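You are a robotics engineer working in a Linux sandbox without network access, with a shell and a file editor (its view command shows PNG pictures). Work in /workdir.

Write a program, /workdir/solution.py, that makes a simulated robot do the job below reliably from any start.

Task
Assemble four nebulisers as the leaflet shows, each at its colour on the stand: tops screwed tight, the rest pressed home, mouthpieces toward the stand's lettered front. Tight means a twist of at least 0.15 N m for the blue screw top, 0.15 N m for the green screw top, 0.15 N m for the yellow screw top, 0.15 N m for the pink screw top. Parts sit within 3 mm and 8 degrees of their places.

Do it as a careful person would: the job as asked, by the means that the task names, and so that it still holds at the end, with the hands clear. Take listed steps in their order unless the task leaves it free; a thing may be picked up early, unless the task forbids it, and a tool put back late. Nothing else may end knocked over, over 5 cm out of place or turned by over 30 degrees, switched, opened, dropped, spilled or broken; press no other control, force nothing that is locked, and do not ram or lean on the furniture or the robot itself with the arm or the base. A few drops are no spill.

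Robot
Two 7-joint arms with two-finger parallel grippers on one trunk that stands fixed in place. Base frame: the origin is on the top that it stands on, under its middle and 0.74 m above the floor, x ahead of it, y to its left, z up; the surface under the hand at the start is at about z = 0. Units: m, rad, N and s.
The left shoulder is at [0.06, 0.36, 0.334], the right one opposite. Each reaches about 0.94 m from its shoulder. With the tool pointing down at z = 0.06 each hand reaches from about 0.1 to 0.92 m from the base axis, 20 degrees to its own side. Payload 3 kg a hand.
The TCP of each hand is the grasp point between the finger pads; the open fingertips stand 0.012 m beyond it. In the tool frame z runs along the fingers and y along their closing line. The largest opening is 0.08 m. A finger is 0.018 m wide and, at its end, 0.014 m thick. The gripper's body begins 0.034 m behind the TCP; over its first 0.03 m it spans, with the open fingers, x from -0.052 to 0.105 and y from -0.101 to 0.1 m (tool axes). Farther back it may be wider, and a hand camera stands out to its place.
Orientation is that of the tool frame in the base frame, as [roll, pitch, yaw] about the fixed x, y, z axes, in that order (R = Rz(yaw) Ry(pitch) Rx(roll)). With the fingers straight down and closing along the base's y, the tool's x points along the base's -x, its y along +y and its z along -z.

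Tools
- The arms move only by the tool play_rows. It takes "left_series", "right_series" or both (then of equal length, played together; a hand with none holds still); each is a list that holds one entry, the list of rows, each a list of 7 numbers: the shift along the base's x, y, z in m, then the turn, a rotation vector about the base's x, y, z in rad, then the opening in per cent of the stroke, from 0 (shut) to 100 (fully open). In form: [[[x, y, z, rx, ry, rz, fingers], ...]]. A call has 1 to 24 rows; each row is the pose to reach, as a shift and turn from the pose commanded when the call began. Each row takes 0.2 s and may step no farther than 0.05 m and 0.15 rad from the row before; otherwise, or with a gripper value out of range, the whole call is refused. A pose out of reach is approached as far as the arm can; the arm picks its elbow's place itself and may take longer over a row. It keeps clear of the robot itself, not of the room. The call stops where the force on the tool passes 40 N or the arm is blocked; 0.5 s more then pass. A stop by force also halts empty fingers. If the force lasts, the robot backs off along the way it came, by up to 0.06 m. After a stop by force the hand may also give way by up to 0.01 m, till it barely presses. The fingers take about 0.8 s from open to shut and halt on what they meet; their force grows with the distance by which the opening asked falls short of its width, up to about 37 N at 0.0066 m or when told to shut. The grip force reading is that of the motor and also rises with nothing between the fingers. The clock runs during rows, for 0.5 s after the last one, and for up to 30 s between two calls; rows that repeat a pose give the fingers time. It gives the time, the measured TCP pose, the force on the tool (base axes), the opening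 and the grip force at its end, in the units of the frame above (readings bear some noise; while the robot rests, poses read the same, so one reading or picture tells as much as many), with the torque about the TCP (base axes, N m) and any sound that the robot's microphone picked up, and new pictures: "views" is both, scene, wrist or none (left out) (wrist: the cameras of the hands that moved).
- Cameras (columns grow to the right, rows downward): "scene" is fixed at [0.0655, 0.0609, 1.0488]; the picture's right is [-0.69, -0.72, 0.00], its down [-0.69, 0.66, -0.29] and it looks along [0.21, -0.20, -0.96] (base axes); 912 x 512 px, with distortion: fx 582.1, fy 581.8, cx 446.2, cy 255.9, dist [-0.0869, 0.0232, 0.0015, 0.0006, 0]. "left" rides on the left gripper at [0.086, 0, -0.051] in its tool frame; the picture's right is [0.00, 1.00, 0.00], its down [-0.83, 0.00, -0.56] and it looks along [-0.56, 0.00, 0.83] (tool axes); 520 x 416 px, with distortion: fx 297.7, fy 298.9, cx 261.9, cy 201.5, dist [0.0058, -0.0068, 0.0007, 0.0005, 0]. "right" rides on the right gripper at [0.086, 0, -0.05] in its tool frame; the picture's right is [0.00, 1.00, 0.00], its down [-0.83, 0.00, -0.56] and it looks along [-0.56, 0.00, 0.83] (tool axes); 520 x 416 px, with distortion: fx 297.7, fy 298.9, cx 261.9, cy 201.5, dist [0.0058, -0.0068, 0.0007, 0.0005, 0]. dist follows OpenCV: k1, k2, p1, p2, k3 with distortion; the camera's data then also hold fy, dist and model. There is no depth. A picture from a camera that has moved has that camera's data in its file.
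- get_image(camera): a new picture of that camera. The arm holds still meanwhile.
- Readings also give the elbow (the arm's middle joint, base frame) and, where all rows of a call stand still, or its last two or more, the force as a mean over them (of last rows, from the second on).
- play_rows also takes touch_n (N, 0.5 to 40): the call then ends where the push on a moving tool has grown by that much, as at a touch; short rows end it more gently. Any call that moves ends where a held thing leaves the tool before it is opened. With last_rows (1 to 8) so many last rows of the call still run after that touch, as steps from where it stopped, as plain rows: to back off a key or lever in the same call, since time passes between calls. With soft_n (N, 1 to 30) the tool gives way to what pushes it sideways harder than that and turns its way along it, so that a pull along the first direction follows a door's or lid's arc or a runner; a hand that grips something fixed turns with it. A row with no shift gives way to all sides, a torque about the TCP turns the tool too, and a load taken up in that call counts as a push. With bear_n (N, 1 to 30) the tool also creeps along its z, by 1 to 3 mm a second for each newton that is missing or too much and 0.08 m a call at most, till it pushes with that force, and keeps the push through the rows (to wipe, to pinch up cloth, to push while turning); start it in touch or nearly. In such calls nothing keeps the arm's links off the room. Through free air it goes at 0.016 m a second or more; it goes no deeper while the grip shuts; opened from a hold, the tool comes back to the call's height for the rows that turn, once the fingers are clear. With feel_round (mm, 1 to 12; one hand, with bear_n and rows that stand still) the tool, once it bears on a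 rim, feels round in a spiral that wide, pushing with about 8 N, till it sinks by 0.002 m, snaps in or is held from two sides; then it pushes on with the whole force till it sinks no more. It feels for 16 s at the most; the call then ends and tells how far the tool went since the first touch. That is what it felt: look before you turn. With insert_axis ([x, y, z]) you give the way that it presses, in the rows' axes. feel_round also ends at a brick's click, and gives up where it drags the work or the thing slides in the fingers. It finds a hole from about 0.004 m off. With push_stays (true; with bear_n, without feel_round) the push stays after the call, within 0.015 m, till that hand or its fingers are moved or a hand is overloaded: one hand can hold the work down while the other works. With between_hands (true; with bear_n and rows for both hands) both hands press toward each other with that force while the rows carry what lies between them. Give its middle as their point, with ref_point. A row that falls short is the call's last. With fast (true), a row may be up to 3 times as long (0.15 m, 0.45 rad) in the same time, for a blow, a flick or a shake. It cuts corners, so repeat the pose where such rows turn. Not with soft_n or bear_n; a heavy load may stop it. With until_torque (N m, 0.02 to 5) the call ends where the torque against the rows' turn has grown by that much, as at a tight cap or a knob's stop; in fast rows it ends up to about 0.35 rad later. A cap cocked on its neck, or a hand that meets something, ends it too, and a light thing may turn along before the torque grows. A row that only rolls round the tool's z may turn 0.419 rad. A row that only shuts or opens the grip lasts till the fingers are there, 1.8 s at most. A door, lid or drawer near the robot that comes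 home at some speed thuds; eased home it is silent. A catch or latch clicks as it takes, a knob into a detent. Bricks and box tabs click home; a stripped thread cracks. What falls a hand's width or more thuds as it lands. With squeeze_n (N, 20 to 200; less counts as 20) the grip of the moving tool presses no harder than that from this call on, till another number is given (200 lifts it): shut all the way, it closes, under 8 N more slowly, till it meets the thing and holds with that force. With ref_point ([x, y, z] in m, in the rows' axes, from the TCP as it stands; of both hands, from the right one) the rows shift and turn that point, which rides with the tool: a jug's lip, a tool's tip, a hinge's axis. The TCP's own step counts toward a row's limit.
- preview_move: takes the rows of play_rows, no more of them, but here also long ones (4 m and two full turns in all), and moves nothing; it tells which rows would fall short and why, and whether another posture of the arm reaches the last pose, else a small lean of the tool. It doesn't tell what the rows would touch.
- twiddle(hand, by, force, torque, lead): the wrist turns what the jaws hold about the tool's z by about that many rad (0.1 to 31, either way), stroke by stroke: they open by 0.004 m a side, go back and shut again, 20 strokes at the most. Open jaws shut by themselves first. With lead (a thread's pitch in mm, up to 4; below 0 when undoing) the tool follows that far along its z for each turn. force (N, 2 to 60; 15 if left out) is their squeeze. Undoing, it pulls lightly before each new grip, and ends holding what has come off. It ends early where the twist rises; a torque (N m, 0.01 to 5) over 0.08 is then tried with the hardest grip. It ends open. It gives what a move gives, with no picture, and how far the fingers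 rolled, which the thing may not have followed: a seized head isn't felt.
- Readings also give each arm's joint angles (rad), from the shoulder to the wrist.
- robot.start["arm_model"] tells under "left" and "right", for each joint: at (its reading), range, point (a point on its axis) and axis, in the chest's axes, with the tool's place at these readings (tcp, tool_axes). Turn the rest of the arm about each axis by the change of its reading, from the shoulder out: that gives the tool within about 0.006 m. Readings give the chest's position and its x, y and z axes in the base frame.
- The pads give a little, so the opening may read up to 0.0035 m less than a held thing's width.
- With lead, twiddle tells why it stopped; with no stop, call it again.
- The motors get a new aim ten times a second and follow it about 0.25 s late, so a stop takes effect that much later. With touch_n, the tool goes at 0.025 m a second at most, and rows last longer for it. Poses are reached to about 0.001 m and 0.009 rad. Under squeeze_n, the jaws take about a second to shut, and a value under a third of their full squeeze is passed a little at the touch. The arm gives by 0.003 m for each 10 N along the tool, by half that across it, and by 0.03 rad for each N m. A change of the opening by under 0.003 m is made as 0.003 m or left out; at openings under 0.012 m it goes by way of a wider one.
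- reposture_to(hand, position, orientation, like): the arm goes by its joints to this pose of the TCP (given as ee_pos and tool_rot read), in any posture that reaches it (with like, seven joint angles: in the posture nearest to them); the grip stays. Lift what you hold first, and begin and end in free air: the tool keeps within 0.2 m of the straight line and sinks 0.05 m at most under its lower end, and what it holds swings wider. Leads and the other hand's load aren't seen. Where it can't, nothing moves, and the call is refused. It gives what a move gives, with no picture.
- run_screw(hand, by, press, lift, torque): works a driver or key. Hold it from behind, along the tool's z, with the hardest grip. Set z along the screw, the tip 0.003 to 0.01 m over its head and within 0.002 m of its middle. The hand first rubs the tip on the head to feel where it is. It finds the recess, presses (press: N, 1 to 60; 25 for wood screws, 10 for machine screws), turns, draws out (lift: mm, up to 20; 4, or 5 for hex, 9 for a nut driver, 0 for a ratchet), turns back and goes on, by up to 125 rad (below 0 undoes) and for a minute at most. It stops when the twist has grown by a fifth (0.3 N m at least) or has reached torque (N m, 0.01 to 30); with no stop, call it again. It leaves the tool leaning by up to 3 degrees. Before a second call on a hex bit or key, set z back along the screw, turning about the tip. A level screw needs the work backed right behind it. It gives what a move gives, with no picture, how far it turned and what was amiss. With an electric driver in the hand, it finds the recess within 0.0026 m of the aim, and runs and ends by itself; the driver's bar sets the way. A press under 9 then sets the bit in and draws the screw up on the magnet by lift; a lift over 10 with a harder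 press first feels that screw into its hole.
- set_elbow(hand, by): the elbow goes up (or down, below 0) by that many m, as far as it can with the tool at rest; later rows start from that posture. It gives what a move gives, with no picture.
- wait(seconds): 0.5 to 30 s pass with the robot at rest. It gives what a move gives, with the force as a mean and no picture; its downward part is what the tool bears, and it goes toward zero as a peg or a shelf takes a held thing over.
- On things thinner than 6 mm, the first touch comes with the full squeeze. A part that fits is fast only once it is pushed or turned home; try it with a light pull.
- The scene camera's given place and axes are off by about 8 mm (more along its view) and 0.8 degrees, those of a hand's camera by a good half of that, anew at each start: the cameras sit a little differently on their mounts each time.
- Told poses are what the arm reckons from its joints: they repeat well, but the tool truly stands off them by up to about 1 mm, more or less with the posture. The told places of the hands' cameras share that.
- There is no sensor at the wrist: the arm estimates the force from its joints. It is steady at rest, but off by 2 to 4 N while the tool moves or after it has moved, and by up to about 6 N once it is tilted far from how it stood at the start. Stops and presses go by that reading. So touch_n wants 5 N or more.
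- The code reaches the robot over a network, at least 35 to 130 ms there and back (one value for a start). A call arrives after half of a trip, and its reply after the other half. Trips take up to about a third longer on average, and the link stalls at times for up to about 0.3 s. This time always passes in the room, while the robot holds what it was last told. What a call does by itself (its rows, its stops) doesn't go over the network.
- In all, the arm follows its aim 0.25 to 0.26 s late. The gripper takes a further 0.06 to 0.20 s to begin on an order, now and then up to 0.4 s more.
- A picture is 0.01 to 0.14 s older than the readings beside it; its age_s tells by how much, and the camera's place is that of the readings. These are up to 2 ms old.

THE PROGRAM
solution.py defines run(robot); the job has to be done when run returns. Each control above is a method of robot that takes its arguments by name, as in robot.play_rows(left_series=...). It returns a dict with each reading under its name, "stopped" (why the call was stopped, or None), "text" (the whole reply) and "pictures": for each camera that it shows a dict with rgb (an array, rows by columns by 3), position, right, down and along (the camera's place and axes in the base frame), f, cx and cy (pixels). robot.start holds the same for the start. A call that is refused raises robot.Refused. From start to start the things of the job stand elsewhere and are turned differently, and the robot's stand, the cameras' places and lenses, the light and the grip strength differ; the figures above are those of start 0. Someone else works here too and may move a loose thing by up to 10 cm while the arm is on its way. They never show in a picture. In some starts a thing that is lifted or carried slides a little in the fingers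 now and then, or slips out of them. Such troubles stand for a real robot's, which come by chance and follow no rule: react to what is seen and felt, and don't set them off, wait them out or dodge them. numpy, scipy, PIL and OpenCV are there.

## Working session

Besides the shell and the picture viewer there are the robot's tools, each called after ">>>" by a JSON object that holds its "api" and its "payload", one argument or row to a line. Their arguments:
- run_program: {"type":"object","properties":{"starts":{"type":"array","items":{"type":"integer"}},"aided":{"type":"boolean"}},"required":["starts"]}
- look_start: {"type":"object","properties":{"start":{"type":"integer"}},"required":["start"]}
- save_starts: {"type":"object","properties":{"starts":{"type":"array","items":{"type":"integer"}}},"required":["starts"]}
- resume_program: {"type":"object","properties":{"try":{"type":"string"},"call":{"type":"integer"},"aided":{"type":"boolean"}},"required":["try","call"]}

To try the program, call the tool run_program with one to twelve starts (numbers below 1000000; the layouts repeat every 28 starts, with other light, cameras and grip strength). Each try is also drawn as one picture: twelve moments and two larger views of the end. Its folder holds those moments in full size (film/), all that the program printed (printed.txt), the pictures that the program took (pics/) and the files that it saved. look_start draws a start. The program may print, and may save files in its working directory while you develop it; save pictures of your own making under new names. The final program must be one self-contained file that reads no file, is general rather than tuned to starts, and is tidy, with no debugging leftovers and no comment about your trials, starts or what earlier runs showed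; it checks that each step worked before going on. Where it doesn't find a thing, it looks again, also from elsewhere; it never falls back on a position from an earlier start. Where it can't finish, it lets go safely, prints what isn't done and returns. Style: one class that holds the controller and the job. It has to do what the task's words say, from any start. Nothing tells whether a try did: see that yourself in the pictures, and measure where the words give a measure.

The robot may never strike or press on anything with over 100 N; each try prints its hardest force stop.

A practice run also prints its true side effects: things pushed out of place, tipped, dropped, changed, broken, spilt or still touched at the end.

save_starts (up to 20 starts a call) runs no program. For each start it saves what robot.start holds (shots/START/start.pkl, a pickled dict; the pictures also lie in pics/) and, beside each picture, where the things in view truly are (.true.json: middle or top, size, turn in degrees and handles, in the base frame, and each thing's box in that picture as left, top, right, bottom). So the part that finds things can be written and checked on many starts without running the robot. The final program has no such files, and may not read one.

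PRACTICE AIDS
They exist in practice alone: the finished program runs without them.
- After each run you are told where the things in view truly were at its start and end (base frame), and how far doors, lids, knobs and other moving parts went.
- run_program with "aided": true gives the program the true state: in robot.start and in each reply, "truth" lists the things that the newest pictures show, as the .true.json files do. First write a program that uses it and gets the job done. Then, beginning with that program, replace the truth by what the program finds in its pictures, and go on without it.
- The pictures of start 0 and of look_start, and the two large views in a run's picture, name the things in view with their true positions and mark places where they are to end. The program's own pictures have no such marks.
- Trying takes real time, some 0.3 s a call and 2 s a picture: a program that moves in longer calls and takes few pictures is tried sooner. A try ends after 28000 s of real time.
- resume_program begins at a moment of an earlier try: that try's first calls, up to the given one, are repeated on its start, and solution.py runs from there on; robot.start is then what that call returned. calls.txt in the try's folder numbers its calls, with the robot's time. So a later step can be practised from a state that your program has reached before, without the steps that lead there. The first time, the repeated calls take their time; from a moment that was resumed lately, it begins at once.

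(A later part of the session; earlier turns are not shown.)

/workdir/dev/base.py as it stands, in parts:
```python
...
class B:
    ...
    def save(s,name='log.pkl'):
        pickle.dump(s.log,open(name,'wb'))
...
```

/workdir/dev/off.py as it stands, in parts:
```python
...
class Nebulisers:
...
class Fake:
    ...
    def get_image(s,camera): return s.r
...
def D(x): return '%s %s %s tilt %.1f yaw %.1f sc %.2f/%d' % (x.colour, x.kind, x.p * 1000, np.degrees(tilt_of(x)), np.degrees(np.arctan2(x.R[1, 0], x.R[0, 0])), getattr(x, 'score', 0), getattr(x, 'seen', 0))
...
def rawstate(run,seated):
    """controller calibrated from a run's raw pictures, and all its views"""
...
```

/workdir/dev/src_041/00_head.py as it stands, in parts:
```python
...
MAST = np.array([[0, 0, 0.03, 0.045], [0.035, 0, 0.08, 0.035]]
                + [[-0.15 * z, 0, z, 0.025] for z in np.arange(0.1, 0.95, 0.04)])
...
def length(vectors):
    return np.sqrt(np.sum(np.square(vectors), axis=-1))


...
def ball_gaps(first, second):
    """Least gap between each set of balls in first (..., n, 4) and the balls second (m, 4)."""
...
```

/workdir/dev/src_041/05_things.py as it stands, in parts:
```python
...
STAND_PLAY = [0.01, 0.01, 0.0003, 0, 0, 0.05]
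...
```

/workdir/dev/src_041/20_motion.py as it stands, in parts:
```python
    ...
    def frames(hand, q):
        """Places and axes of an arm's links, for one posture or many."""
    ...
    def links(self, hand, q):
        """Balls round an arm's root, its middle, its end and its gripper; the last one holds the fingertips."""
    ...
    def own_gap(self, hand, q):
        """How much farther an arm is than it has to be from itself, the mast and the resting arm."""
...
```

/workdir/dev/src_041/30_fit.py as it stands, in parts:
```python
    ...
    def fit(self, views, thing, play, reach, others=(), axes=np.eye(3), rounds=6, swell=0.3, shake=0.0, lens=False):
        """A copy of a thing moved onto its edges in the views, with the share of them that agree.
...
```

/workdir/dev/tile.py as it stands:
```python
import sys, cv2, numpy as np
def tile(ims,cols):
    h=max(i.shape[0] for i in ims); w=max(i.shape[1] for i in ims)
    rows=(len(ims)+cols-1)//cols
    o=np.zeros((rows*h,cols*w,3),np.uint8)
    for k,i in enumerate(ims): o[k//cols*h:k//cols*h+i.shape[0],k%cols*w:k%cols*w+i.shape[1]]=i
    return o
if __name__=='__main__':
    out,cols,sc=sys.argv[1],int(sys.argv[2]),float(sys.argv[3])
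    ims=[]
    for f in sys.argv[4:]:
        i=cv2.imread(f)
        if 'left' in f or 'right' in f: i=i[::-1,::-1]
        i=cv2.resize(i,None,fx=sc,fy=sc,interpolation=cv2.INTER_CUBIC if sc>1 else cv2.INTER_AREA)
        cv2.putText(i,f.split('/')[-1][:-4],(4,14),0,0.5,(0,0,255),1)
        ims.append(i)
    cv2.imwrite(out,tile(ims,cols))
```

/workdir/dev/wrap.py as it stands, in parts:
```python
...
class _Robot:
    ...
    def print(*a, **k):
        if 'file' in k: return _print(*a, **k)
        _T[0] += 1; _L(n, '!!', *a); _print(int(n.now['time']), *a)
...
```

```bash
cd /workdir; awk '{print $4}' runs/041_start563/calls.txt | sort | uniq -c; awk 'NF>4' runs/041_start563/calls.txt | head -20; head -5 runs/041_start563/calls.txt; cat dev/wrap.py; cat dev/brief.sh; sed -n 1,200p dev/off.py
```

```text
    178 get_image
    512 play_rows
    154 reposture_to
     30 twiddle
    109 wait
1 2.0 s play_rows
2 4.2 s play_rows
3 5.0 s play_rows
4 7.4 s reposture_to
5 8.5 s wait


# ---- DEV WRAPPER ----
import pickle as _pk, zlib as _z, base64 as _b, time as _tm, traceback as _tb
np.set_printoptions(precision=1, suppress=True, linewidth=220)
_F = open('trace.txt', 'w'); _S = {}; _H = []; _STOP = 99; _T = [0]; _MAXT = 12; _END = _tm.time() + 5400
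def _L(n, *a):
    print('%4d %6.1f' % (n.robot.count, n.now['time']), *a, file=_F, flush=True)
class _Robot:
    def __init__(s, r): s.r = r; s.start = r.start; s.Refused = r.Refused; s.count = 0; s.pics = []; s.truth = {}; s.chunk = 0
    def flush(s): _pk.dump((s.pics, s.n.lens), open('log%02d.pkl' % s.chunk, 'wb')); s.pics = []; s.chunk += 1
    def __getattr__(s, name):
        def f(**k):
            try:
                out = getattr(s.r, name)(**k)
            except s.Refused as e:
                print('%4d' % s.count, '      REFUSED', name, k.get('hand'), np.round(k.get('position', 0), 3).tolist(), np.round(k.get('like', 0), 2).tolist(), 'from', np.round(s.n.joints(k.get('hand', 'left')), 2).tolist(), str(e)[:260], file=_F, flush=True)
                raise
            s.count += 1
            if name == 'reposture_to' and abs(np.array(out[k['hand'] + '_joint angles']) - k['like']).max() > 0.35:
                print('%4d' % s.count, '      other posture', np.round(k['like'], 2).tolist(), np.round(out[k['hand'] + '_joint angles'], 2).tolist(), file=_F, flush=True)
            if name == 'get_image':
                s.pics.append((s.count, s.n.tag, k['camera'], {**{a: b for a, b in s.n.now.items() if a not in ('pictures', 'truth', 'text')}, **out}))
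                s.truth = out.get('truth', [])
                if len(s.pics) == 40: s.flush()
            elif out.get('stopped') or out.get('heard') or name == 'twiddle' or 'bear_n' in k:
                h = k.get('hand') or [x for x in SIDE if x + '_series' in k][0] if name != 'wait' else s.n.hands()[0]
                print('%4d %6.1f' % (s.count, out['time']), '   >', name, h[0], [x for x in k if x not in ('hand', 'views', 'position', 'like', 'orientation', 'insert_axis') and 'series' not in x][:2], np.array(out[h + '_ee_pos']) * 1000, 'F', out[h + '_contact_force'], 'w', out[h + '_grip_width'], 'q7 %.2f' % out[h + '_joint angles'][6],
                      {x: str(out[x]).replace('the force on the tool changed by as much as was asked', 'touch')[:90].split('; the comm')[0] for x in out if out[x] and not any(x.startswith(y) for y in ('left', 'right', 'chest', 'text', 'pictures', 'truth', 'time', 'stops so', 'stopped ('))}, file=_F, flush=True)
            return out
        return f
def _d(x):
    if isinstance(x, Record):
        if hasattr(x, 'take'): return 'way %s %s(%d) %s lean %.2f cost %.1f+%.1f take %s put %s lean %.2f tilt %.0f %s' % (x.part.colour, x.part.kind, np.degrees(tilt_of(x.part)), x.held.hand, x.held.lean, x.take.cost, x.put.cost, x.take.p * 1000, x.put.p * 1000, np.arccos(min(1, -x.put.R[2, 2])) * np.sign(x.put.R[2, 0]), np.degrees(np.arccos(np.clip((x.put.R @ x.held.R)[2, 2], -1, 1))), x.goals.func.__name__[:4])
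        if hasattr(x, 'kind'): return '%s %s %s tilt %.1f yaw %.1f sc %.2f/%d' % (x.colour, x.kind, x.p * 1000, np.degrees(tilt_of(x)), np.degrees(np.arctan2(x.R[1, 0], x.R[0, 0])), getattr(x, 'score', 0), getattr(x, 'seen', 0))
        return '.'
    if isinstance(x, (list, tuple, partial)) : return '.'
    return str(x)
def _truth(n, r):
    return ['truth-est %s z %s yaw %s tilt %s' % ((q['centre'] - middle_of(r)) * 1000, q['foot_top_z'], q['yaw'], q['tilt']) for q in n.robot.truth if length(middle_of(r) - q['centre']) < 0.015]
def _wrap(name):
    g = getattr(Nebulisers, name)
    def f(n, *a, **k):
        if name == 'advance' or (name == 'prepare' and n.chores and any(tilt_of(p) > 0.3 or n.hemmed_in(p) for p in n.parts)):
            _pk.dump(_S, open('states.pkl', 'wb'))
            if len(n.seated) >= _STOP or _T[0] > _MAXT or _tm.time() > _END: raise KeyboardInterrupt
            n.tag = ' '.join(a) or 'prepare'; _L(n, '==', n.tag)
            _S[n.robot.count] = _z.compress(_pk.dumps({k: v for k, v in vars(n).items() if k not in ('robot', 'now', '_last')})), {k: v for k, v in n.now.items() if k not in ('pictures', 'truth', 'text')}
        if name == 'take_stock': n.tag = 'stock'
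        if name == 'grip' and n.tag == 'prepare': _L(n, '  ', _d(a[0]))
        t = _tm.process_time()
        try: r = g(n, *a, **k)
        except RuntimeError:
            if name in ('refit', 'judge'):
                _L(n, '  ', name, 'FAILED', _d(n._last), 'truth', [(q['name'], q['centre'], q['tilt']) for q in n.robot.truth if length(middle_of(n._last) - q['centre']) < 0.03])
            raise
        t = _tm.process_time() - t
        if name == 'fit': n._last = r; return r
        if name == 'take_stock':
            _L(n, 'stock cpu %.0f' % t, _d(n.stand), 'bay %.3f %.3f' % (n.bay.x, n.bay.y), 'missing', n.missing(), ' '.join('%s%s:%.2f%s' % (p.colour[0], p.kind[:3], p.score, '(%d)' % np.degrees(tilt_of(p)) if tilt_of(p) > 0.05 else '') for p in n.parts))
        elif name == 'route':
            if r is None: _L(n, '   no route', a[0], np.round(n.joints(a[0]), 2).tolist(), np.round(a[1], 2).tolist())
        elif name == 'in_hand':
            v = a[0]; loc = lambda x: (x - v.p) @ v.R * 1000; c = n.carried()
            px = length(n.project(v, skin_of(c)[:, :3]) - n.project(v, skin_of(r)[:, :3])).max()
            tr = [(loc(np.array(q['centre'])), q['tilt']) for q in n.robot.truth if length(middle_of(c) - q['centre']) < 0.015]
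            _L(n, '  in_hand px %.1f sc %.2f/%d' % (px, r.score, r.seen), 'mid', loc(middle_of(c)), '->', loc(middle_of(r)), 'tilt %.1f -> %.1f' % (np.degrees(tilt_of(c)), np.degrees(tilt_of(r))), 'truth', *tr[:1])
            _H.append((n.robot.count, Record(**vars(n.held)), tr))
        elif name == 'sight_stand': _L(n, ' ', name, r, _d(n.stand))
        elif name == 'insert': _L(n, ' ', name, r, 'proud %.1f' % (1000 * n.proud(a[0])))
        elif name == 'press': _L(n, ' ', name, r, 'proud %.1f' % (1000 * n.proud(n.held.kind)))
        elif name == 'grip': _L(n, ' ', name, r, _d(n.held) if r else '', 'w %.4f' % n.width(a[0].held.hand))
        elif name == 'find_parts':
            if r: _L(n, '  doubts', [np.round(x * 1000).astype(int).tolist() for x in r], [_d(p) for p in n.parts if tilt_of(p) > 0.05 or p.score < 0.66])
        elif name == 'refit': _L(n, '  refit off %.1f' % (1000 * r), _d(moved(n._last, a[1].p, a[1].R)), *_truth(n, a[1]))
        elif name == 'judge': _L(n, '  judge', _d(n._last), 'off', (n._last.p - n.place_of(*a[:2]).p) * 1000, *_truth(n, n._last))
        elif name not in ('advance', 'prepare'): _L(n, ' ', name, _d(r), 'cpu %.0f' % t if t > 3 else '')
        return r
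    setattr(Nebulisers, name, f)
for _m in ('fit', 'route', 'advance', 'take_stock', 'best_way', 'refit', 'in_hand', 'grip', 'sight_stand', 'insert', 'press', 'resists', 'tighten', 'judge', 'find_parts', 'regain_stand', 'put_aside', 'set_down', 'prepare'):
    if hasattr(Nebulisers, _m): _wrap(_m)
_print = print
def run(robot):
    global print
    r = _Robot(robot); n = Nebulisers(r); r.n = n; n.tag = ''
    def print(*a, **k):
        if 'file' in k: return _print(*a, **k)
        _T[0] += 1; _L(n, '!!', *a); _print(int(n.now['time']), *a)
    try:
        _setup(n); vars(n).setdefault('chores', 8)
        n.work()
    except KeyboardInterrupt:
        pass
    except Exception:
        _L(n, _tb.format_exc()); _print(_tb.format_exc()[-600:])
    finally:
        r.flush(); _pk.dump(_S, open('states.pkl', 'wb')); _pk.dump(_H, open('held.pkl', 'wb'))
def _setup(n): pass
#!/bin/bash
# usage: brief.sh RUN FROM TO
awk -v a=$2 -v b=$3 '$1>=a && $1<=b' /workdir/runs/$1/trace.txt | grep -v "sight_stand\|set_down None\|other posture\|prepare True\|prepare False\|twiddle" | sed -E 's/stock cpu ([0-9]+) None stand.*missing (\[[^]]*\]).*( [a-z]{4}:[0-9.]+\([0-9]+\))?/stock cpu \1 missing \2/; s/ +/ /g; s/\{.stopped.: .stopped in row [0-9]+ \([a-z]+ hand\): ([a-z ]+).*/\1/' | cut -c1-${4:-200}
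"""offline harness"""
import pickle, sys, glob, time, os
sys.path.insert(0,'/workdir/dev')
from tile import tile
def source():
    parts=sorted(glob.glob('/workdir/src/*.py'))
    s=''
    for f in parts:
        if os.path.basename(f).startswith('20_') and not os.path.exists('/workdir/src/10_init.py'):
            s+='''
class Nebulisers:
    def __init__(self, robot):
        self.robot, self.now, self.sounds, self.held = robot, robot.start, "", None
        self.limits = {h: np.array(robot.start["arm_model"][h]["range"]).T for h in SIDE}
        self.opening = {h: STROKE for h in SIDE}
        self.rest = {h: np.array([-0.9, -0.35, 0, 2.5, 0, 1.0, -0.8]) for h in SIDE}
        self.casts = {h: [np.ones(3)] for h in SIDE}
        self.lens = {h: np.zeros(10) for h in SIDE}
        self.parts=[]; self.stand=None; self.fixtures=np.zeros((0,4))
'''
        s+=open(f).read()
    return s
open('/workdir/dev/_all.py','w').write(source())
exec(compile(source(),'/workdir/dev/_all.py','exec'))
np.set_printoptions(precision=2,suppress=True,linewidth=200)
class Fake:
    def __init__(s,start=1): s.start=pickle.load(open(f'/workdir/shots/{start}/start.pkl','rb'))
    def get_image(s,camera): return s.r
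def mkview(n,hand,r):
    n.robot.r=r; n.now={**n.now,**r}; v=n.look(hand); v.rgb=r['pictures'][hand]['rgb']; return v
def draw(n,v,things,crop=None,sc=3,half=40,others=()):
    im=cv2.resize(np.ascontiguousarray(v.rgb[:,:,::-1]),None,fx=sc,fy=sc,interpolation=cv2.INTER_CUBIC)
    for t in things:
        _,sp,_,_=n.outline(v,t,n.covers(v,t,others))
        for u in (sp+.5)*sc-.5: cv2.circle(im,(int(round(u[0])),int(round(u[1]))),0 if sc<3 else 1,(0,0,255) if t.colour!='pink' else (0,255,255),-1)
    if crop is not None:
        c=n.project(v,crop)*sc
        im=cv2.getRectSubPix(im,(2*half*sc,2*half*sc),(float(round(c[0]))+.5,float(round(c[1]))+.5))
    return np.ascontiguousarray(im[::-1,::-1])
import zlib
def logs(run):
    L=[pickle.load(open(f,'rb')) for f in sorted(glob.glob(f'/workdir/runs/{run}/log*.pkl'))]
    return [p for l in L for p in l[0]],L[-1][1]
def load(run,call=None):
    """controller state at the last fit_part start before call, and the run's pictures"""
    pics,lens=logs(run); S=pickle.load(open(f'/workdir/runs/{run}/states.pkl','rb'))
    n=Nebulisers(Fake(int(run.split('start')[1])%28)); n.lens=lens
    if call is not None:
        c=max(k for k in S if k<=call); vars(n).update(pickle.loads(zlib.decompress(S[c][0]))); n.now={**n.now,**S[c][1]}
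    return n,{c:(h,r) for c,tag,h,r in pics}
def view(n,P,c): return mkview(n,*P[c])
def show(ims,out,cols=3):
    ims=list(ims)
    while len(ims)%cols: ims.append(ims[0]*0)
    cv2.imwrite('/workdir/dev/'+out,np.vstack([np.hstack(ims[i:i+cols]) for i in range(0,len(ims),cols)]))
def D(x): return '%s %s %s tilt %.1f yaw %.1f sc %.2f/%d' % (x.colour, x.kind, x.p * 1000, np.degrees(tilt_of(x)), np.degrees(np.arctan2(x.R[1, 0], x.R[0, 0])), getattr(x, 'score', 0), getattr(x, 'seen', 0))
def state(run,call):
    S=pickle.load(open(f'/workdir/runs/{run}/states.pkl','rb'))
    n=Nebulisers(Fake(int(run.split('start')[1])%28))
    c=max(k for k in S if k<=call); vars(n).update(pickle.loads(zlib.decompress(S[c][0]))); n.now={**n.now,**S[c][1]}
    n.bumps=np.zeros((0,4))
    if n.bay.doubt>0.1: n.furnish(0.487,{0:-.14,7:-.048,13:-.042,25:-.04}.get(int(run.split('start')[1])%28,0.05),0.015)
    return n
def topview(n,marks=(),sc=900):
    im=np.full((int(.72*sc),int(1.5*sc),3),255,np.uint8)
    px=lambda p:(int((0.7-p[1])*sc),int((0.68-p[0])*sc))
    for g in GRID[n.level]: cv2.circle(im,px(g),1,(200,255,200),-1)
    for b in n.room(): cv2.circle(im,px(b),max(1,int(b[3]*sc)),(int(min(255,b[2]*1500)),0,0),1)
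    for s in SHOULDER.values(): cv2.circle(im,px(s),int(.075*sc),(0,0,0),2)
    for m in marks: cv2.circle(im,px(m),5,(0,0,255),-1)
    return im
import json
from PIL import Image
def rawviews(run,lo,hi,n):
    out={}
    for f in sorted(glob.glob(f'/workdir/runs/{run}/pics/*.png')):
        c,h=os.path.basename(f)[:-4].split('_'); c=int(c)
        if h!='scene' and lo<=c<=hi:
            j=json.load(open(f[:-3]+'json')); j['rgb']=np.array(Image.open(f).convert('RGB'))
            A=np.stack([j[a] for a in('right','down','along')],1); u,_,vt=np.linalg.svd(A); A=u@vt
            C=np.array([[0,1,0],[-.83,0,-.56],[-.56,0,.83]]).T; u,_,vt=np.linalg.svd(C); C=u@vt
            R=A@C.T; p=np.array(j['position'])-R@CAMERA_AT
            out[c]=mkview(n,h,{'pictures':{h:j},h+'_ee_pos':p,h+'_tool_rot':Rotation.from_matrix(R).as_euler('xyz'),h+'_grip_width':0.08})
    return out
def rawstate(run,seated):
    """controller calibrated from a run's raw pictures, and all its views"""
    n=Nebulisers(Fake(int(run.split('start')[1])%28))
    V=rawviews(run,1,9999,n); first=[V[c] for c in sorted(V)][:22]
    n.stand=n.find_stand(first[:10]); n.find_leaflet(first[:10])
    for h in SIDE:
        vs=[v for v in first if v.hand==h]
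        for reach in (0.014,0.002):
            s=n.fit(vs,n.stand,[0.01,0.01,0.0003,0,0,0.05],reach,rounds=8,shake=SHAKE,lens=True); n.stand=moved(s,np.append(s.p[:2],SLAB_TOP),s.R)
    n.seated=STEPS[:seated]
    return n,V
def dw(x):
    if not x: return x
    return 'way %s %s(%d) %s lean %.2f w %.0f cost %.1f+%.1f take %s put %s lean %.2f tilt %.0f %s' % (x.part.colour, x.part.kind, np.degrees(tilt_of(x.part)), x.held.hand, x.held.lean, 1000*x.held.width, x.take.cost, x.put.cost, x.take.p * 1000, x.put.p * 1000, np.arccos(min(1, -x.put.R[2, 2])) * np.sign(x.put.R[2, 0]), np.degrees(np.arccos(np.clip((x.put.R @ x.held.R)[2, 2], -1, 1))), x.goals.func.__name__[:4])
def plan(n):
    n.shunned=[]; kind,colour=STEPS[len(n.seated)]; place=n.place_of(kind,colour)
    part=min((p for p in n.parts if (p.kind,p.colour)==(kind,place.colour)),key=lambda p: length(p.p-place.p)+tilt_of(p))
    t=time.time(); w=n.best_way(part, partial(n.seat_goals, kind, colour)); print(D(part),'\n   ',dw(w),'%.0fs'%(time.time()-t)); return w
```

```bash
cd /workdir; for d in runs/039_start*; do echo "$d $(grep -c . $d/trace.txt)"; grep -n -i "passed\|force on\|over 40\|overload" $d/trace.txt | cut -c1-220 | head -4; done
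```

```text
runs/039_start31 399
runs/039_start35 418
344: 888 1581.7    > play_rows r ['bear_n', 'soft_n'] [ 277.  -163.2  104.2] F [-0.4, -0.7, 2.3] w 0.032 q7 -1.02 {'stopped': 'stopped in row 3 (right hand): the force on the tool passed its limit at 50 N (the reading', 
runs/039_start36 415
runs/039_start39 378
runs/039_start40 365
65: 200  319.8    > play_rows r ['bear_n', 'soft_n'] [149.9 -24.   52.7] F [-1.0, 2.2, 2.2] w 0.0361 q7 -0.09 {'stopped': 'stopped in row 3 (right hand): the force on the tool passed its limit at 40 N (the reading', 'hea
256: 595 1090.8    > play_rows r ['bear_n', 'soft_n'] [300.2 -17.7 103.7] F [-1.5, 0.6, 2.3] w 0.0325 q7 -1.57 {'stopped': 'stopped in row 10 (right hand): the force on the tool passed its limit at 44 N (the readin', 'he
runs/039_start47 381
runs/039_start48 381
runs/039_start51 379
runs/039_start52 376
runs/039_start53 374
48: 172  267.2    > play_rows l ['bear_n', 'soft_n'] [201.9   2.2  51.4] F [0.6, -0.8, -1.9] w 0.0359 q7 0.12 {'stopped': 'stopped in row 3 (left hand): the force on the tool passed its limit at 44 N (the readings', 'hea
runs/039_start54 374
runs/039_start55 374
```

```bash
cd /workdir; cat > /tmp/s563.py <<'E'
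exec(open('/workdir/dev/off.py').read())
n,V=rawstate('041_start563',0)
T={int(l.split()[0]):l.split()[1] for l in open('/workdir/runs/041_start563/calls.txt')}
print(D(n.stand))
last=n.stand
for c in sorted(V):
    v=V[c]
    if length(v.p-last.p)>0.2: continue
    s=n.fit([v],last,STAND_PLAY,0.012,rounds=8)
    if s.seen>100 and s.score>0.45:
        print(c,v.hand,D(s)); last=s
E
python3 /tmp/s563.py 2>&1 | awk '{k=$0; print}' | cut -c1-110 | head -70
```

```text
None stand [283.02 -99.77  22.  ] tilt 0.0 yaw 3.0 sc 0.99/2186
52 right None stand [282.93 -99.28  21.87] tilt 0.0 yaw 3.0 sc 0.98/219
55 right None stand [283.03 -99.76  21.75] tilt 0.0 yaw 2.9 sc 0.99/387
59 right None stand [283.03 -99.79  22.03] tilt 0.0 yaw 3.0 sc 0.98/229
63 right None stand [283.24 -99.44  21.82] tilt 0.0 yaw 3.0 sc 0.98/318
67 right None stand [282.77 -99.1   21.93] tilt 0.0 yaw 3.0 sc 0.98/290
71 right None stand [ 283.53 -100.03   22.05] tilt 0.0 yaw 3.0 sc 0.98/246
79 left None stand [282.77 -99.91  21.62] tilt 0.0 yaw 2.8 sc 0.98/226
83 left None stand [ 283.   -100.19   21.82] tilt 0.0 yaw 2.8 sc 0.99/389
86 left None stand [283.11 -99.92  21.89] tilt 0.0 yaw 2.7 sc 0.98/235
90 left None stand [283.01 -99.68  21.82] tilt 0.0 yaw 2.8 sc 0.98/323
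94 left None stand [283.03 -99.59  21.79] tilt 0.0 yaw 2.8 sc 0.98/297
97 left None stand [ 282.55 -100.49   21.86] tilt 0.0 yaw 2.8 sc 0.98/296
136 left None stand [280.93 -99.43  21.6 ] tilt 0.0 yaw 2.9 sc 0.53/204
158 right None stand [282.21 -99.75  21.57] tilt 0.0 yaw 2.8 sc 0.98/308
160 right None stand [282.5  -99.78  21.01] tilt 0.0 yaw 2.8 sc 0.99/340
172 right None stand [282.07 -99.95  21.42] tilt 0.0 yaw 2.9 sc 0.98/317
199 left None stand [283.11 -99.81  21.57] tilt 0.0 yaw 2.7 sc 0.98/257
201 left None stand [282.89 -99.99  21.3 ] tilt 0.0 yaw 2.7 sc 0.98/232
213 left None stand [283.06 -99.88  21.33] tilt 0.0 yaw 2.7 sc 0.98/263
267 left None stand [284.2  -99.9   21.58] tilt 0.0 yaw 2.8 sc 0.69/243
269 left None stand [ 284.73 -100.01   21.61] tilt 0.0 yaw 2.8 sc 0.56/233
280 left None stand [284.52 -99.67  21.87] tilt 0.0 yaw 2.8 sc 0.71/257
339 left None stand [ 281.33 -100.35   21.99] tilt 0.0 yaw 2.8 sc 0.97/155
341 left None stand [ 281.23 -100.33   22.04] tilt 0.0 yaw 2.8 sc 0.97/156
350 left None stand [ 281.35 -100.28   22.09] tilt 0.0 yaw 2.8 sc 0.97/146
371 left None stand [ 282.49 -100.15   22.08] tilt 0.0 yaw 2.8 sc 0.55/256
381 left None stand [282.25 -99.92  22.04] tilt 0.0 yaw 2.8 sc 0.69/262
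403 right None stand [283.16 -99.89  22.07] tilt 0.0 yaw 3.0 sc 0.99/337
405 right None stand [283.32 -99.96  21.52] tilt 0.0 yaw 2.9 sc 0.99/346
411 right None stand [283.2 -99.9  21.7] tilt 0.0 yaw 2.9 sc 0.99/337
429 right None stand [ 284.49 -100.05   21.76] tilt 0.0 yaw 3.0 sc 0.49/203
441 right None stand [ 284.5  -100.26   21.9 ] tilt 0.0 yaw 3.1 sc 0.65/195
464 left None stand [ 281.27 -100.44   21.98] tilt 0.0 yaw 2.9 sc 0.73/180
466 left None stand [ 281.46 -100.07   22.06] tilt 0.0 yaw 2.8 sc 0.74/178
525 right None stand [281.8  -99.48  21.84] tilt 0.0 yaw 2.9 sc 0.99/341
527 right None stand [281.81 -99.4   21.44] tilt 0.0 yaw 2.8 sc 0.99/354
541 right None stand [280.88 -99.67  21.37] tilt 0.0 yaw 2.9 sc 0.98/316
543 right None stand [281.81 -99.35  21.5 ] tilt 0.0 yaw 2.9 sc 0.99/394
685 right None stand [ 270.62 -103.77   21.8 ] tilt 0.0 yaw 10.1 sc 0.91/225
711 right None stand [ 270.69 -104.15   21.96] tilt 0.0 yaw 10.0 sc 0.97/244
734 left None stand [ 271.31 -103.96   22.04] tilt 0.0 yaw 9.8 sc 0.98/235
736 left None stand [ 271.31 -104.21   22.07] tilt 0.0 yaw 9.8 sc 0.98/229
749 left None stand [ 271.57 -104.15   22.  ] tilt 0.0 yaw 9.6 sc 0.89/234
750 left None stand [ 271.53 -104.16   21.95] tilt 0.0 yaw 9.7 sc 0.89/234
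770 left None stand [ 271.36 -104.26   21.93] tilt 0.0 yaw 9.6 sc 0.69/241
790 left None stand [ 268.21 -105.22   21.98] tilt 0.0 yaw 9.7 sc 0.97/172
792 left None stand [ 268.33 -105.14   22.  ] tilt 0.0 yaw 9.6 sc 0.97/170
805 left None stand [ 268.33 -105.2    22.  ] tilt 0.0 yaw 9.7 sc 0.97/153
825 left None stand [ 269.35 -104.52   21.98] tilt 0.0 yaw 9.7 sc 0.47/277
846 right None stand [ 269.64 -107.64   21.79] tilt 0.0 yaw 9.7 sc 0.69/177
860 right None stand [ 269.98 -104.33   22.11] tilt 0.0 yaw 9.8 sc 0.98/326
863 right None stand [ 270.16 -104.33   22.08] tilt 0.0 yaw 9.9 sc 0.98/256
865 right None stand [ 270.2  -104.41   21.55] tilt 0.0 yaw 9.9 sc 0.98/297
874 right None stand [ 270.   -104.15   21.73] tilt 0.0 yaw 9.9 sc 0.98/271
894 right None stand [ 271.16 -104.21   21.79] tilt 0.0 yaw 9.9 sc 0.97/186
896 right None stand [ 271.04 -104.19   21.65] tilt 0.0 yaw 9.9 sc 0.98/217
903 right None stand [ 271.14 -103.99   21.72] tilt 0.0 yaw 9.8 sc 0.98/199
922 right None stand [ 267.87 -104.59   21.76] tilt 0.0 yaw 9.8 sc 0.98/232
924 right None stand [ 267.75 -104.65   21.58] tilt 0.0 yaw 9.8 sc 0.98/238
936 right None stand [ 267.86 -104.31   21.64] tilt 0.0 yaw 9.8 sc 0.98/221
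948 left None stand [ 270.02 -106.18   21.73] tilt 0.0 yaw 9.7 sc 0.73/159
999 right None stand [ 270.59 -104.21   21.77] tilt 0.0 yaw 9.8 sc 0.74/167
1001 right None stand [ 270.38 -104.09   21.82] tilt 0.0 yaw 9.9 sc 0.68/198
1012 right None stand [ 270.29 -104.09   21.83] tilt 0.0 yaw 9.8 sc 0.76/180
```

```bash
cd /workdir; python3 - <<'E'
import glob
from PIL import Image, ImageDraw
d='runs/041_start563'
num=lambda p:int(p.split('/')[-1].split('_')[0])
ps=[p for p in sorted(glob.glob(d+'/pics/*.png'),key=num) if 541<=num(p)<=712]
print([num(p) for p in ps])
ps=ps[:10]+ps[-10:]
M=Image.new('RGB',(320*5,256*4))
for i,p in enumerate(ps):
    im=Image.open(p).convert('RGB').resize((320,256)); ImageDraw.Draw(im).text((3,3),p.split('/')[-1],fill=(255,255,0)); M.paste(im,((i%5)*320,(i//5)*256))
M.save('/tmp/m563.png')
E
awk '$1>=505 && $1<=565' runs/041_start563/calls.txt | tr '\n' ';'
```

```text
[541, 543, 577, 579, 585, 588, 591, 594, 597, 605, 608, 611, 614, 618, 621, 624, 627, 635, 636, 643, 653, 655, 658, 668, 670, 683, 685, 711]
505 861.2 s play_rows;506 862.2 s play_rows;507 863.2 s play_rows;508 864.2 s play_rows;509 871.9 s twiddle;510 874.3 s play_rows;511 875.3 s play_rows;512 876.3 s play_rows;513 877.5 s play_rows;514 882.6 s twiddle;515 884.0 s play_rows;516 886.3 s play_rows;517 887.8 s reposture_to;518 890.9 s reposture_to;519 892.1 s wait;520 894.8 s reposture_to;521 898.8 s reposture_to;522 899.9 s wait;523 901.1 s play_rows;524 901.3 s get_image;525 902.8 s play_rows;526 902.9 s get_image;527 904.2 s play_rows;528 906.0 s play_rows;529 907.2 s play_rows;530 909.4 s reposture_to;531 910.5 s wait;532 910.6 s get_image;533 912.7 s reposture_to;534 913.8 s wait;535 913.9 s get_image;536 915.6 s reposture_to;537 916.8 s wait;538 916.9 s get_image;539 919.1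 s reposture_to;540 920.2 s wait;541 920.4 s get_image;542 922.4 s reposture_to;543 923.5 s wait;544 923.6 s get_image;545 925.0 s play_rows;546 927.2 s reposture_to;547 929.2 s reposture_to;548 930.3 s wait;549 931.8 s reposture_to;550 934.4 s reposture_to;551 935.6 s wait;552 935.7 s get_image;553 937.5 s reposture_to;554 938.7 s wait;555 938.9 s get_image;556 940.7 s reposture_to;557 941.8 s wait;558 941.9 s get_image;559 944.3 s reposture_to;560 945.4 s wait;561 945.5 s get_image;562 947.6 s reposture_to;563 948.7 s wait;564 948.8 s get_image;565 967.8 s reposture_to;
```

View /tmp/m563.png

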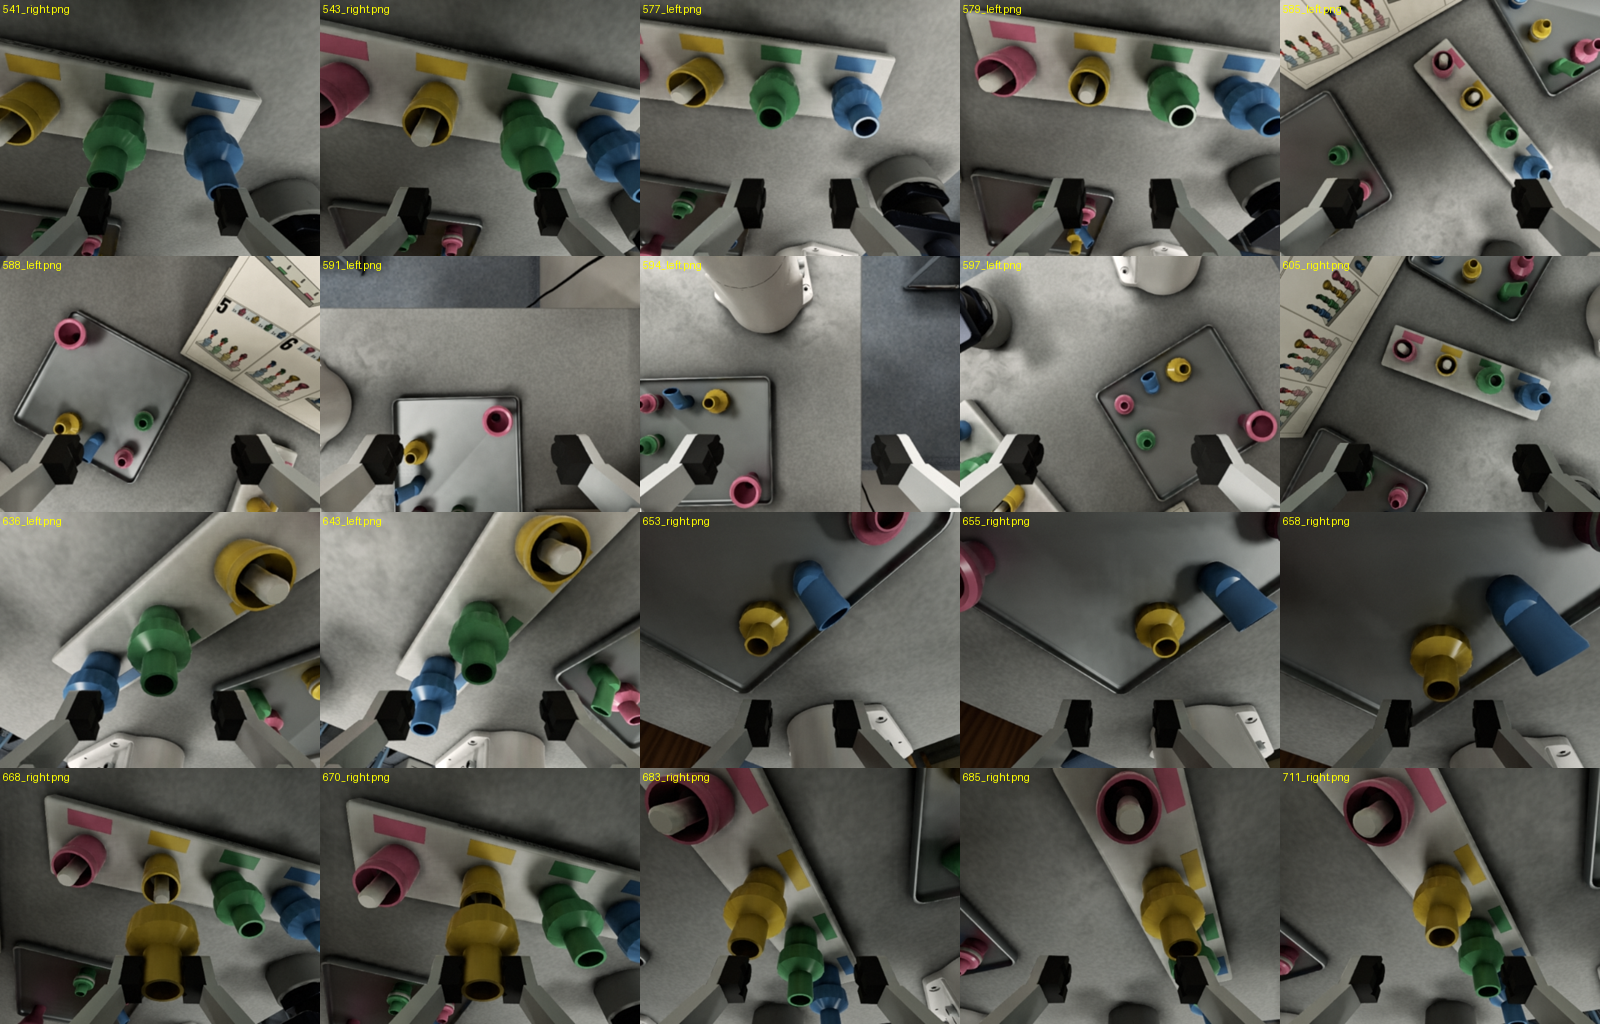

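```bash
cd /workdir; awk '$1>=484 && $1<=517' runs/041_start563/calls.txt | tr '\n' ';'; cp solution.py dev/solution_final_041.py; cat > solution.py <<'E'
def run(robot):
    s = robot.start
    print({k: v for k, v in s.items() if k not in ("pictures", "truth", "arm_model", "text") and not k.startswith(("left", "chest"))})
E
```

```text
484 805.9 s play_rows;485 807.8 s play_rows;486 810.1 s play_rows;487 811.9 s reposture_to;488 813.0 s wait;489 814.5 s play_rows;490 814.6 s get_image;491 816.2 s play_rows;492 816.3 s get_image;493 817.6 s play_rows;494 818.9 s play_rows;495 819.9 s play_rows;496 821.9 s play_rows;497 828.6 s twiddle;498 831.0 s play_rows;499 838.3 s twiddle;500 840.7 s play_rows;501 848.0 s twiddle;502 850.4 s play_rows;503 851.4 s play_rows;504 858.8 s twiddle;505 861.2 s play_rows;506 862.2 s play_rows;507 863.2 s play_rows;508 864.2 s play_rows;509 871.9 s twiddle;510 874.3 s play_rows;511 875.3 s play_rows;512 876.3 s play_rows;513 877.5 s play_rows;514 882.6 s twiddle;515 884.0 s play_rows;516 886.3 s play_rows;517 887.8 s reposture_to;
```

```bash
cd /workdir; cat > solution.py <<'E'
import numpy as np
from scipy.spatial.transform import Rotation as Ro
def run(robot):
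    def show(tag, s):
        print(tag, s['time'], np.round(np.array(s['right_ee_pos'])*1000,1), np.round(s['right_tool_rot'],3), 'F', s['right_contact_force'], 'T', s['right_torque'], 'w', s['right_grip_width'], s['right_joint angles'], s['stopped'], s.get('heard'), {k: v for k, v in s.items() if not k.startswith(('left','right','chest','pictures','truth','text','time','stopped','arm_model','heard'))})
    s = robot.start
    show('start', s)
    p0 = np.array(s['right_ee_pos']); R0 = Ro.from_euler('xyz', s['right_tool_rot'])
    for i in range(9):
        s = robot.twiddle(hand='right', by=1.0, force=20, torque=0.3, lead=4.0)
        show('tw', s)
        g = robot.get_image(camera='right')
        print('   ', [(q['name'], q['centre'], q['yaw']) for q in g.get('truth', []) if 'stand' in q['name'] or 'green screw' in q['name']])
        if s['stopped']: break
        p0[2] = max(s['right_ee_pos'][2], 0.062)
        w = s['right_grip_width']
        for a in range(4):
            sh = p0 - s['right_ee_pos']; tw = (R0 * Ro.from_euler('xyz', s['right_tool_rot']).inv()).as_rotvec()
            if np.linalg.norm(sh) < 0.0007 and np.linalg.norm(tw) < 0.0116: break
            n = int(max(1, np.ceil(np.linalg.norm(tw) / 0.14)))
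            s = robot.play_rows(views='none', right_series=[[list(np.concatenate([sh, tw]) * min(1, k / n)) + [100 * w / 0.08] for k in range(1, n + 2)]])
            show('  back', s)
E
```

```text
(no output)
```

>>> {"api": "resume_program", "payload": {
  "try": "041_start563",
  "call": 496,
  "aided": true
}}

```text
start 563: the program ran to its end; ended at 865 s after 12 calls; force stops 1, the hardest at 92 N; side effects: neb top green is still touched; picture: runs/044_start563/film.png
truly, at the start (base frame, m): nebuliser stand middle [0.283, -0.102, 0.017], turned 3.0 degrees; jet cone middle [0.26, 0.334, 0.023], turned -88.0 degrees; jet cone middle [0.355, -0.455, 0.023], turned -90.0 degrees; jet cone middle [0.338, 0.216, 0.023], turned -88.0 degrees; blue nebuliser cup middle [0.337, 0.276, 0.025], turned -88.0 degrees; blue screw top middle [0.412, 0.278, 0.024], turned -88.0 degrees; blue valve chamber middle [0.43, -0.275, 0.024], turned -90.0 degrees; blue mouthpiece middle [0.256, 0.214, 0.03], turned -88.0 degrees; green nebuliser cup middle [0.355, -0.335, 0.025], turned -90.0 degrees; green screw top middle [0.43, -0.395, 0.024], turned -90.0 degrees; green valve chamber middle [0.34, 0.156, 0.024], turned -88.0 degrees; green mouthpiece middle [0.273, -0.275, 0.03], turned -90.0 degrees; yellow nebuliser cup middle [0.413, 0.218, 0.025], turned -88.0 degrees; yellow screw top middle [0.262, 0.274, 0.024], turned -88.0 degrees; yellow valve chamber middle [0.355, -0.275, 0.024], turned -90.0 degrees; yellow infant mask middle [0.43, -0.455, 0.027], turned -90.0 degrees
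truly, at the end (base frame, m): nebuliser stand middle [0.265, -0.111, 0.017], turned 5.0 degrees; jet cone middle [0.151, -0.12, 0.059], turned 25.0 degrees; jet cone middle [0.378, -0.099, 0.059], turned -8.0 degrees; jet cone middle [0.303, -0.107, 0.059], turned -86.0 degrees; blue nebuliser cup middle [0.151, -0.12, 0.043], turned 176.0 degrees; blue screw top middle [0.151, -0.12, 0.072], turned 28.0 degrees; blue valve chamber middle [0.43, -0.275, 0.024], turned -90.0 degrees; blue mouthpiece middle [0.256, 0.214, 0.03], turned -88.0 degrees; green nebuliser cup middle [0.227, -0.113, 0.043], turned -25.0 degrees; green screw top middle [0.227, -0.113, 0.074], turned 66.0 degrees; green valve chamber middle [0.34, 0.156, 0.024], turned -88.0 degrees; yellow nebuliser cup middle [0.303, -0.106, 0.043], turned -85.0 degrees; yellow screw top middle [0.262, 0.274, 0.024], turned -88.0 degrees; yellow valve chamber middle [0.355, -0.275, 0.024], turned -90.0 degrees; yellow infant mask middle [0.43, -0.455, 0.027], turned -90.0 degrees; pink nebuliser cup middle [0.378, -0.099, 0.043], turned -16.0 degrees
start 828.6 [243.6 -99.8  66.1] [ 3.138 -0.004 -1.309] F [0.0, 0.3, 2.1] T [-0.09, -0.01, 0.2] w 0.0584 [0.068, 0.101, 0.754, 2.936, -0.475, 0.154, -0.545] None None {}
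tw 835.4 [ 245.7 -100.6   64.7] [-3.141 -0.007 -2.307] F [1.0, 0.5, 1.9] T [-0.2, 0.13, 0.12] w 0.0669 [0.291, 0.089, 0.56, 2.941, -0.335, 0.14, 0.349] None None {'fingers rolled': 0.995, 'strokes': 1}
    [('nebuliser stand', [0.282, -0.102, 0.017], 3.0), ('green screw top', [0.244, -0.102, 0.076], -125.0)]
  back 838.0 [243.2 -99.   65.3] [ 3.135 -0.005 -1.307] F [1.8, 0.5, 0.5] T [-0.11, 0.24, 0.04] w 0.0669 [0.096, 0.105, 0.728, 2.932, -0.469, 0.155, -0.548] None None {}
  back 839.0 [ 243.7 -100.2   64.3] [ 3.135 -0.005 -1.309] F [1.6, -0.2, 0.8] T [-0.07, 0.33, 0.02] w 0.0669 [0.101, 0.106, 0.717, 2.934, -0.482, 0.154, -0.541] None None {}
tw 846.3 [ 243.1 -100.3   67.4] [ 3.138 -0.009 -2.307] F [0.5, 0.1, 1.1] T [-0.08, 0.13, 0.06] w 0.066 [0.286, 0.072, 0.593, 2.95, -0.255, 0.145, 0.297] None None {'fingers rolled': 0.995, 'strokes': 1}
    [('nebuliser stand', [0.279, -0.103, 0.017], 3.0), ('green screw top', [0.241, -0.103, 0.075], -177.0)]
  back 848.8 [243.7 -99.5  67.6] [ 3.141e+00 -2.000e-03 -1.314e+00] F [0.0, -0.3, 1.8] T [0.03, 0.09, 0.06] w 0.066 [0.117, 0.086, 0.724, 2.943, -0.401, 0.148, -0.592] None None {}
tw 856.1 [ 243.8 -101.2   65.5] [-3.142e+00  2.000e-03 -2.316e+00] F [0.6, -0.2, 1.7] T [-0.19, 0.23, 0.2] w 0.0649 [0.335, 0.08, 0.524, 2.951, -0.326, 0.126, 0.356] None None {'fingers rolled': 0.995, 'strokes': 1}
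    [('nebuliser stand', [0.278, -0.104, 0.017], 3.0), ('green screw top', [0.24, -0.104, 0.074], 123.0)]
  back 858.7 [243.6 -99.7  65.3] [ 3.135 -0.007 -1.304] F [0.2, 0.3, 1.7] T [-0.15, 0.02, 0.08] w 0.0649 [0.129, 0.099, 0.702, 2.934, -0.438, 0.155, -0.576] None None {}
tw 864.5 [ 229.3 -110.1   64.6] [ 3.14  -0.007 -2.257] F [1.2, 0.5, -5.3] T [-0.08, 0.01, 0.07] w 0.0429 [0.265, 0.056, 0.621, 2.995, -0.279, 0.112, 0.281] the force on the tool passed its limit at 92 N (the readings are from after the stop); the commanded pose is now the measured one None {'stops so far': '1, the hardest at 92 N', 'fingers rolled': 0.681, 'strokes': 1}
    [('nebuliser stand', [0.265, -0.111, 0.017], 5.0), ('green screw top', [0.227, -0.113, 0.074], 66.0)]
```

```bash
cd /workdir; cp solution.py dev/twtest.py; cp dev/solution_final_041.py solution.py; md5sum solution.py
```

```text
1f93f129b6d04640a68a9b26d87b8dcb  solution.py
```

View /workdir/runs/044_start563/film.png

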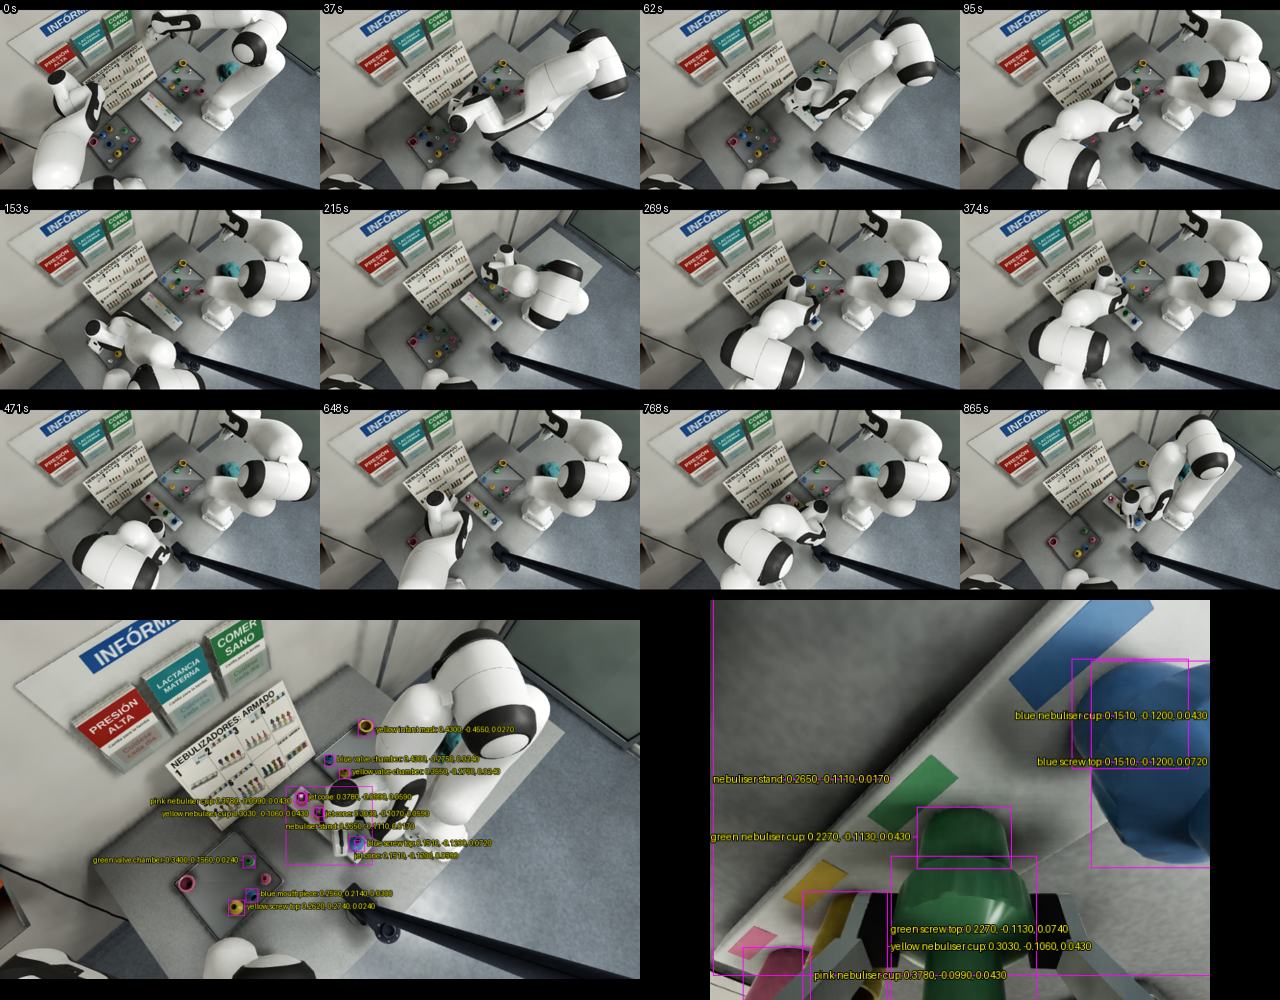

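```bash
cd /workdir; cat > /tmp/a.py <<'E'
exec(open('/workdir/dev/off.py').read())
np.set_printoptions(precision=3)
n=Nebulisers(Fake(3))
print(n.limits['right'])
for q in ([0.068, 0.101, 0.754, 2.936, -0.475, 0.154, -0.545],[0.291, 0.089, 0.56, 2.941, -0.335, 0.14, 0.349],[0.335, 0.08, 0.524, 2.951, -0.326, 0.126, 0.356],[0.265, 0.056, 0.621, 2.995, -0.279, 0.112, 0.281],[0.26, 0.085, 0.59, 2.946, -0.35, 0.135, 0.08]):
    q=np.array(q)
    root,middle,end,gr=n.links('right',q)
    far=np.vstack([end,gr])
    ap=length(far[:,None,:3]-root[None,:,:3])-far[:,3:]-root[None,:,3]
    i,j=np.unravel_index(ap.argmin(),ap.shape)
    f=n.frames('right',q)
    print(n.own_gap('right',q), ap.min(), i,j, 'mast',ball_gaps(np.vstack([middle,far]),MAST), f.p, f.wrist, f.elbow)
    print('   ',ap.min(1), ap.argmin(1))
E
python3 /tmp/a.py
```

```text
[[-2.862 -1.728 -2.862  0.105 -2.862 -0.576 -3.648]
 [ 2.862  1.728  2.862  3.037  2.862  3.124  2.077]]
0.03600391955646631 0.06900391955646631 1 7 mast 0.1187606727910138 [ 0.243 -0.1    0.066] [ 0.219 -0.183  0.273] [ 0.148 -0.297  0.642]
    [0.082 0.069 0.103 0.07  0.172 0.182 0.201 0.28  0.239 0.201 0.167 0.184 0.252 0.215 0.227] [7 7 7 7 7 7 7 1 1 1 1 1 1 1 0]
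0.052266269659707515 0.08526626965970752 3 7 mast 0.10188994557012579 [ 0.246 -0.101  0.065] [ 0.214 -0.181  0.272] [ 0.141 -0.29   0.643]
    [0.096 0.086 0.112 0.085 0.185 0.195 0.213 0.221 0.219 0.225 0.238 0.146 0.264 0.216 0.227] [7 7 7 7 7 7 3 1 1 1 1 1 1 1 0]
0.05133572047125842 0.08433572047125842 3 7 mast 0.10045024159533034 [ 0.244 -0.101  0.066] [ 0.21  -0.183  0.272] [ 0.138 -0.289  0.643]
    [0.096 0.086 0.11  0.084 0.184 0.193 0.211 0.218 0.217 0.223 0.237 0.145 0.263 0.214 0.226] [7 7 7 7 7 7 3 1 1 1 1 1 1 1 0]
0.03595057405486865 0.06895057405486865 3 7 mast 0.08995231359501016 [ 0.23  -0.11   0.065] [ 0.196 -0.19   0.272] [ 0.129 -0.291  0.646]
    [0.084 0.071 0.091 0.069 0.166 0.176 0.196 0.206 0.203 0.207 0.219 0.129 0.247 0.199 0.211] [7 7 7 7 7 7 7 1 1 1 1 1 1 1 0]
0.048393687693110726 0.08139368769311073 3 7 mast 0.09653440123517903 [ 0.245 -0.101  0.066] [ 0.213 -0.182  0.273] [ 0.14  -0.291  0.643]
    [0.093 0.082 0.108 0.081 0.181 0.191 0.21  0.24  0.225 0.217 0.217 0.146 0.263 0.215 0.227] [7 7 7 7 7 7 7 1 1 1 1 1 1 1 0]
```

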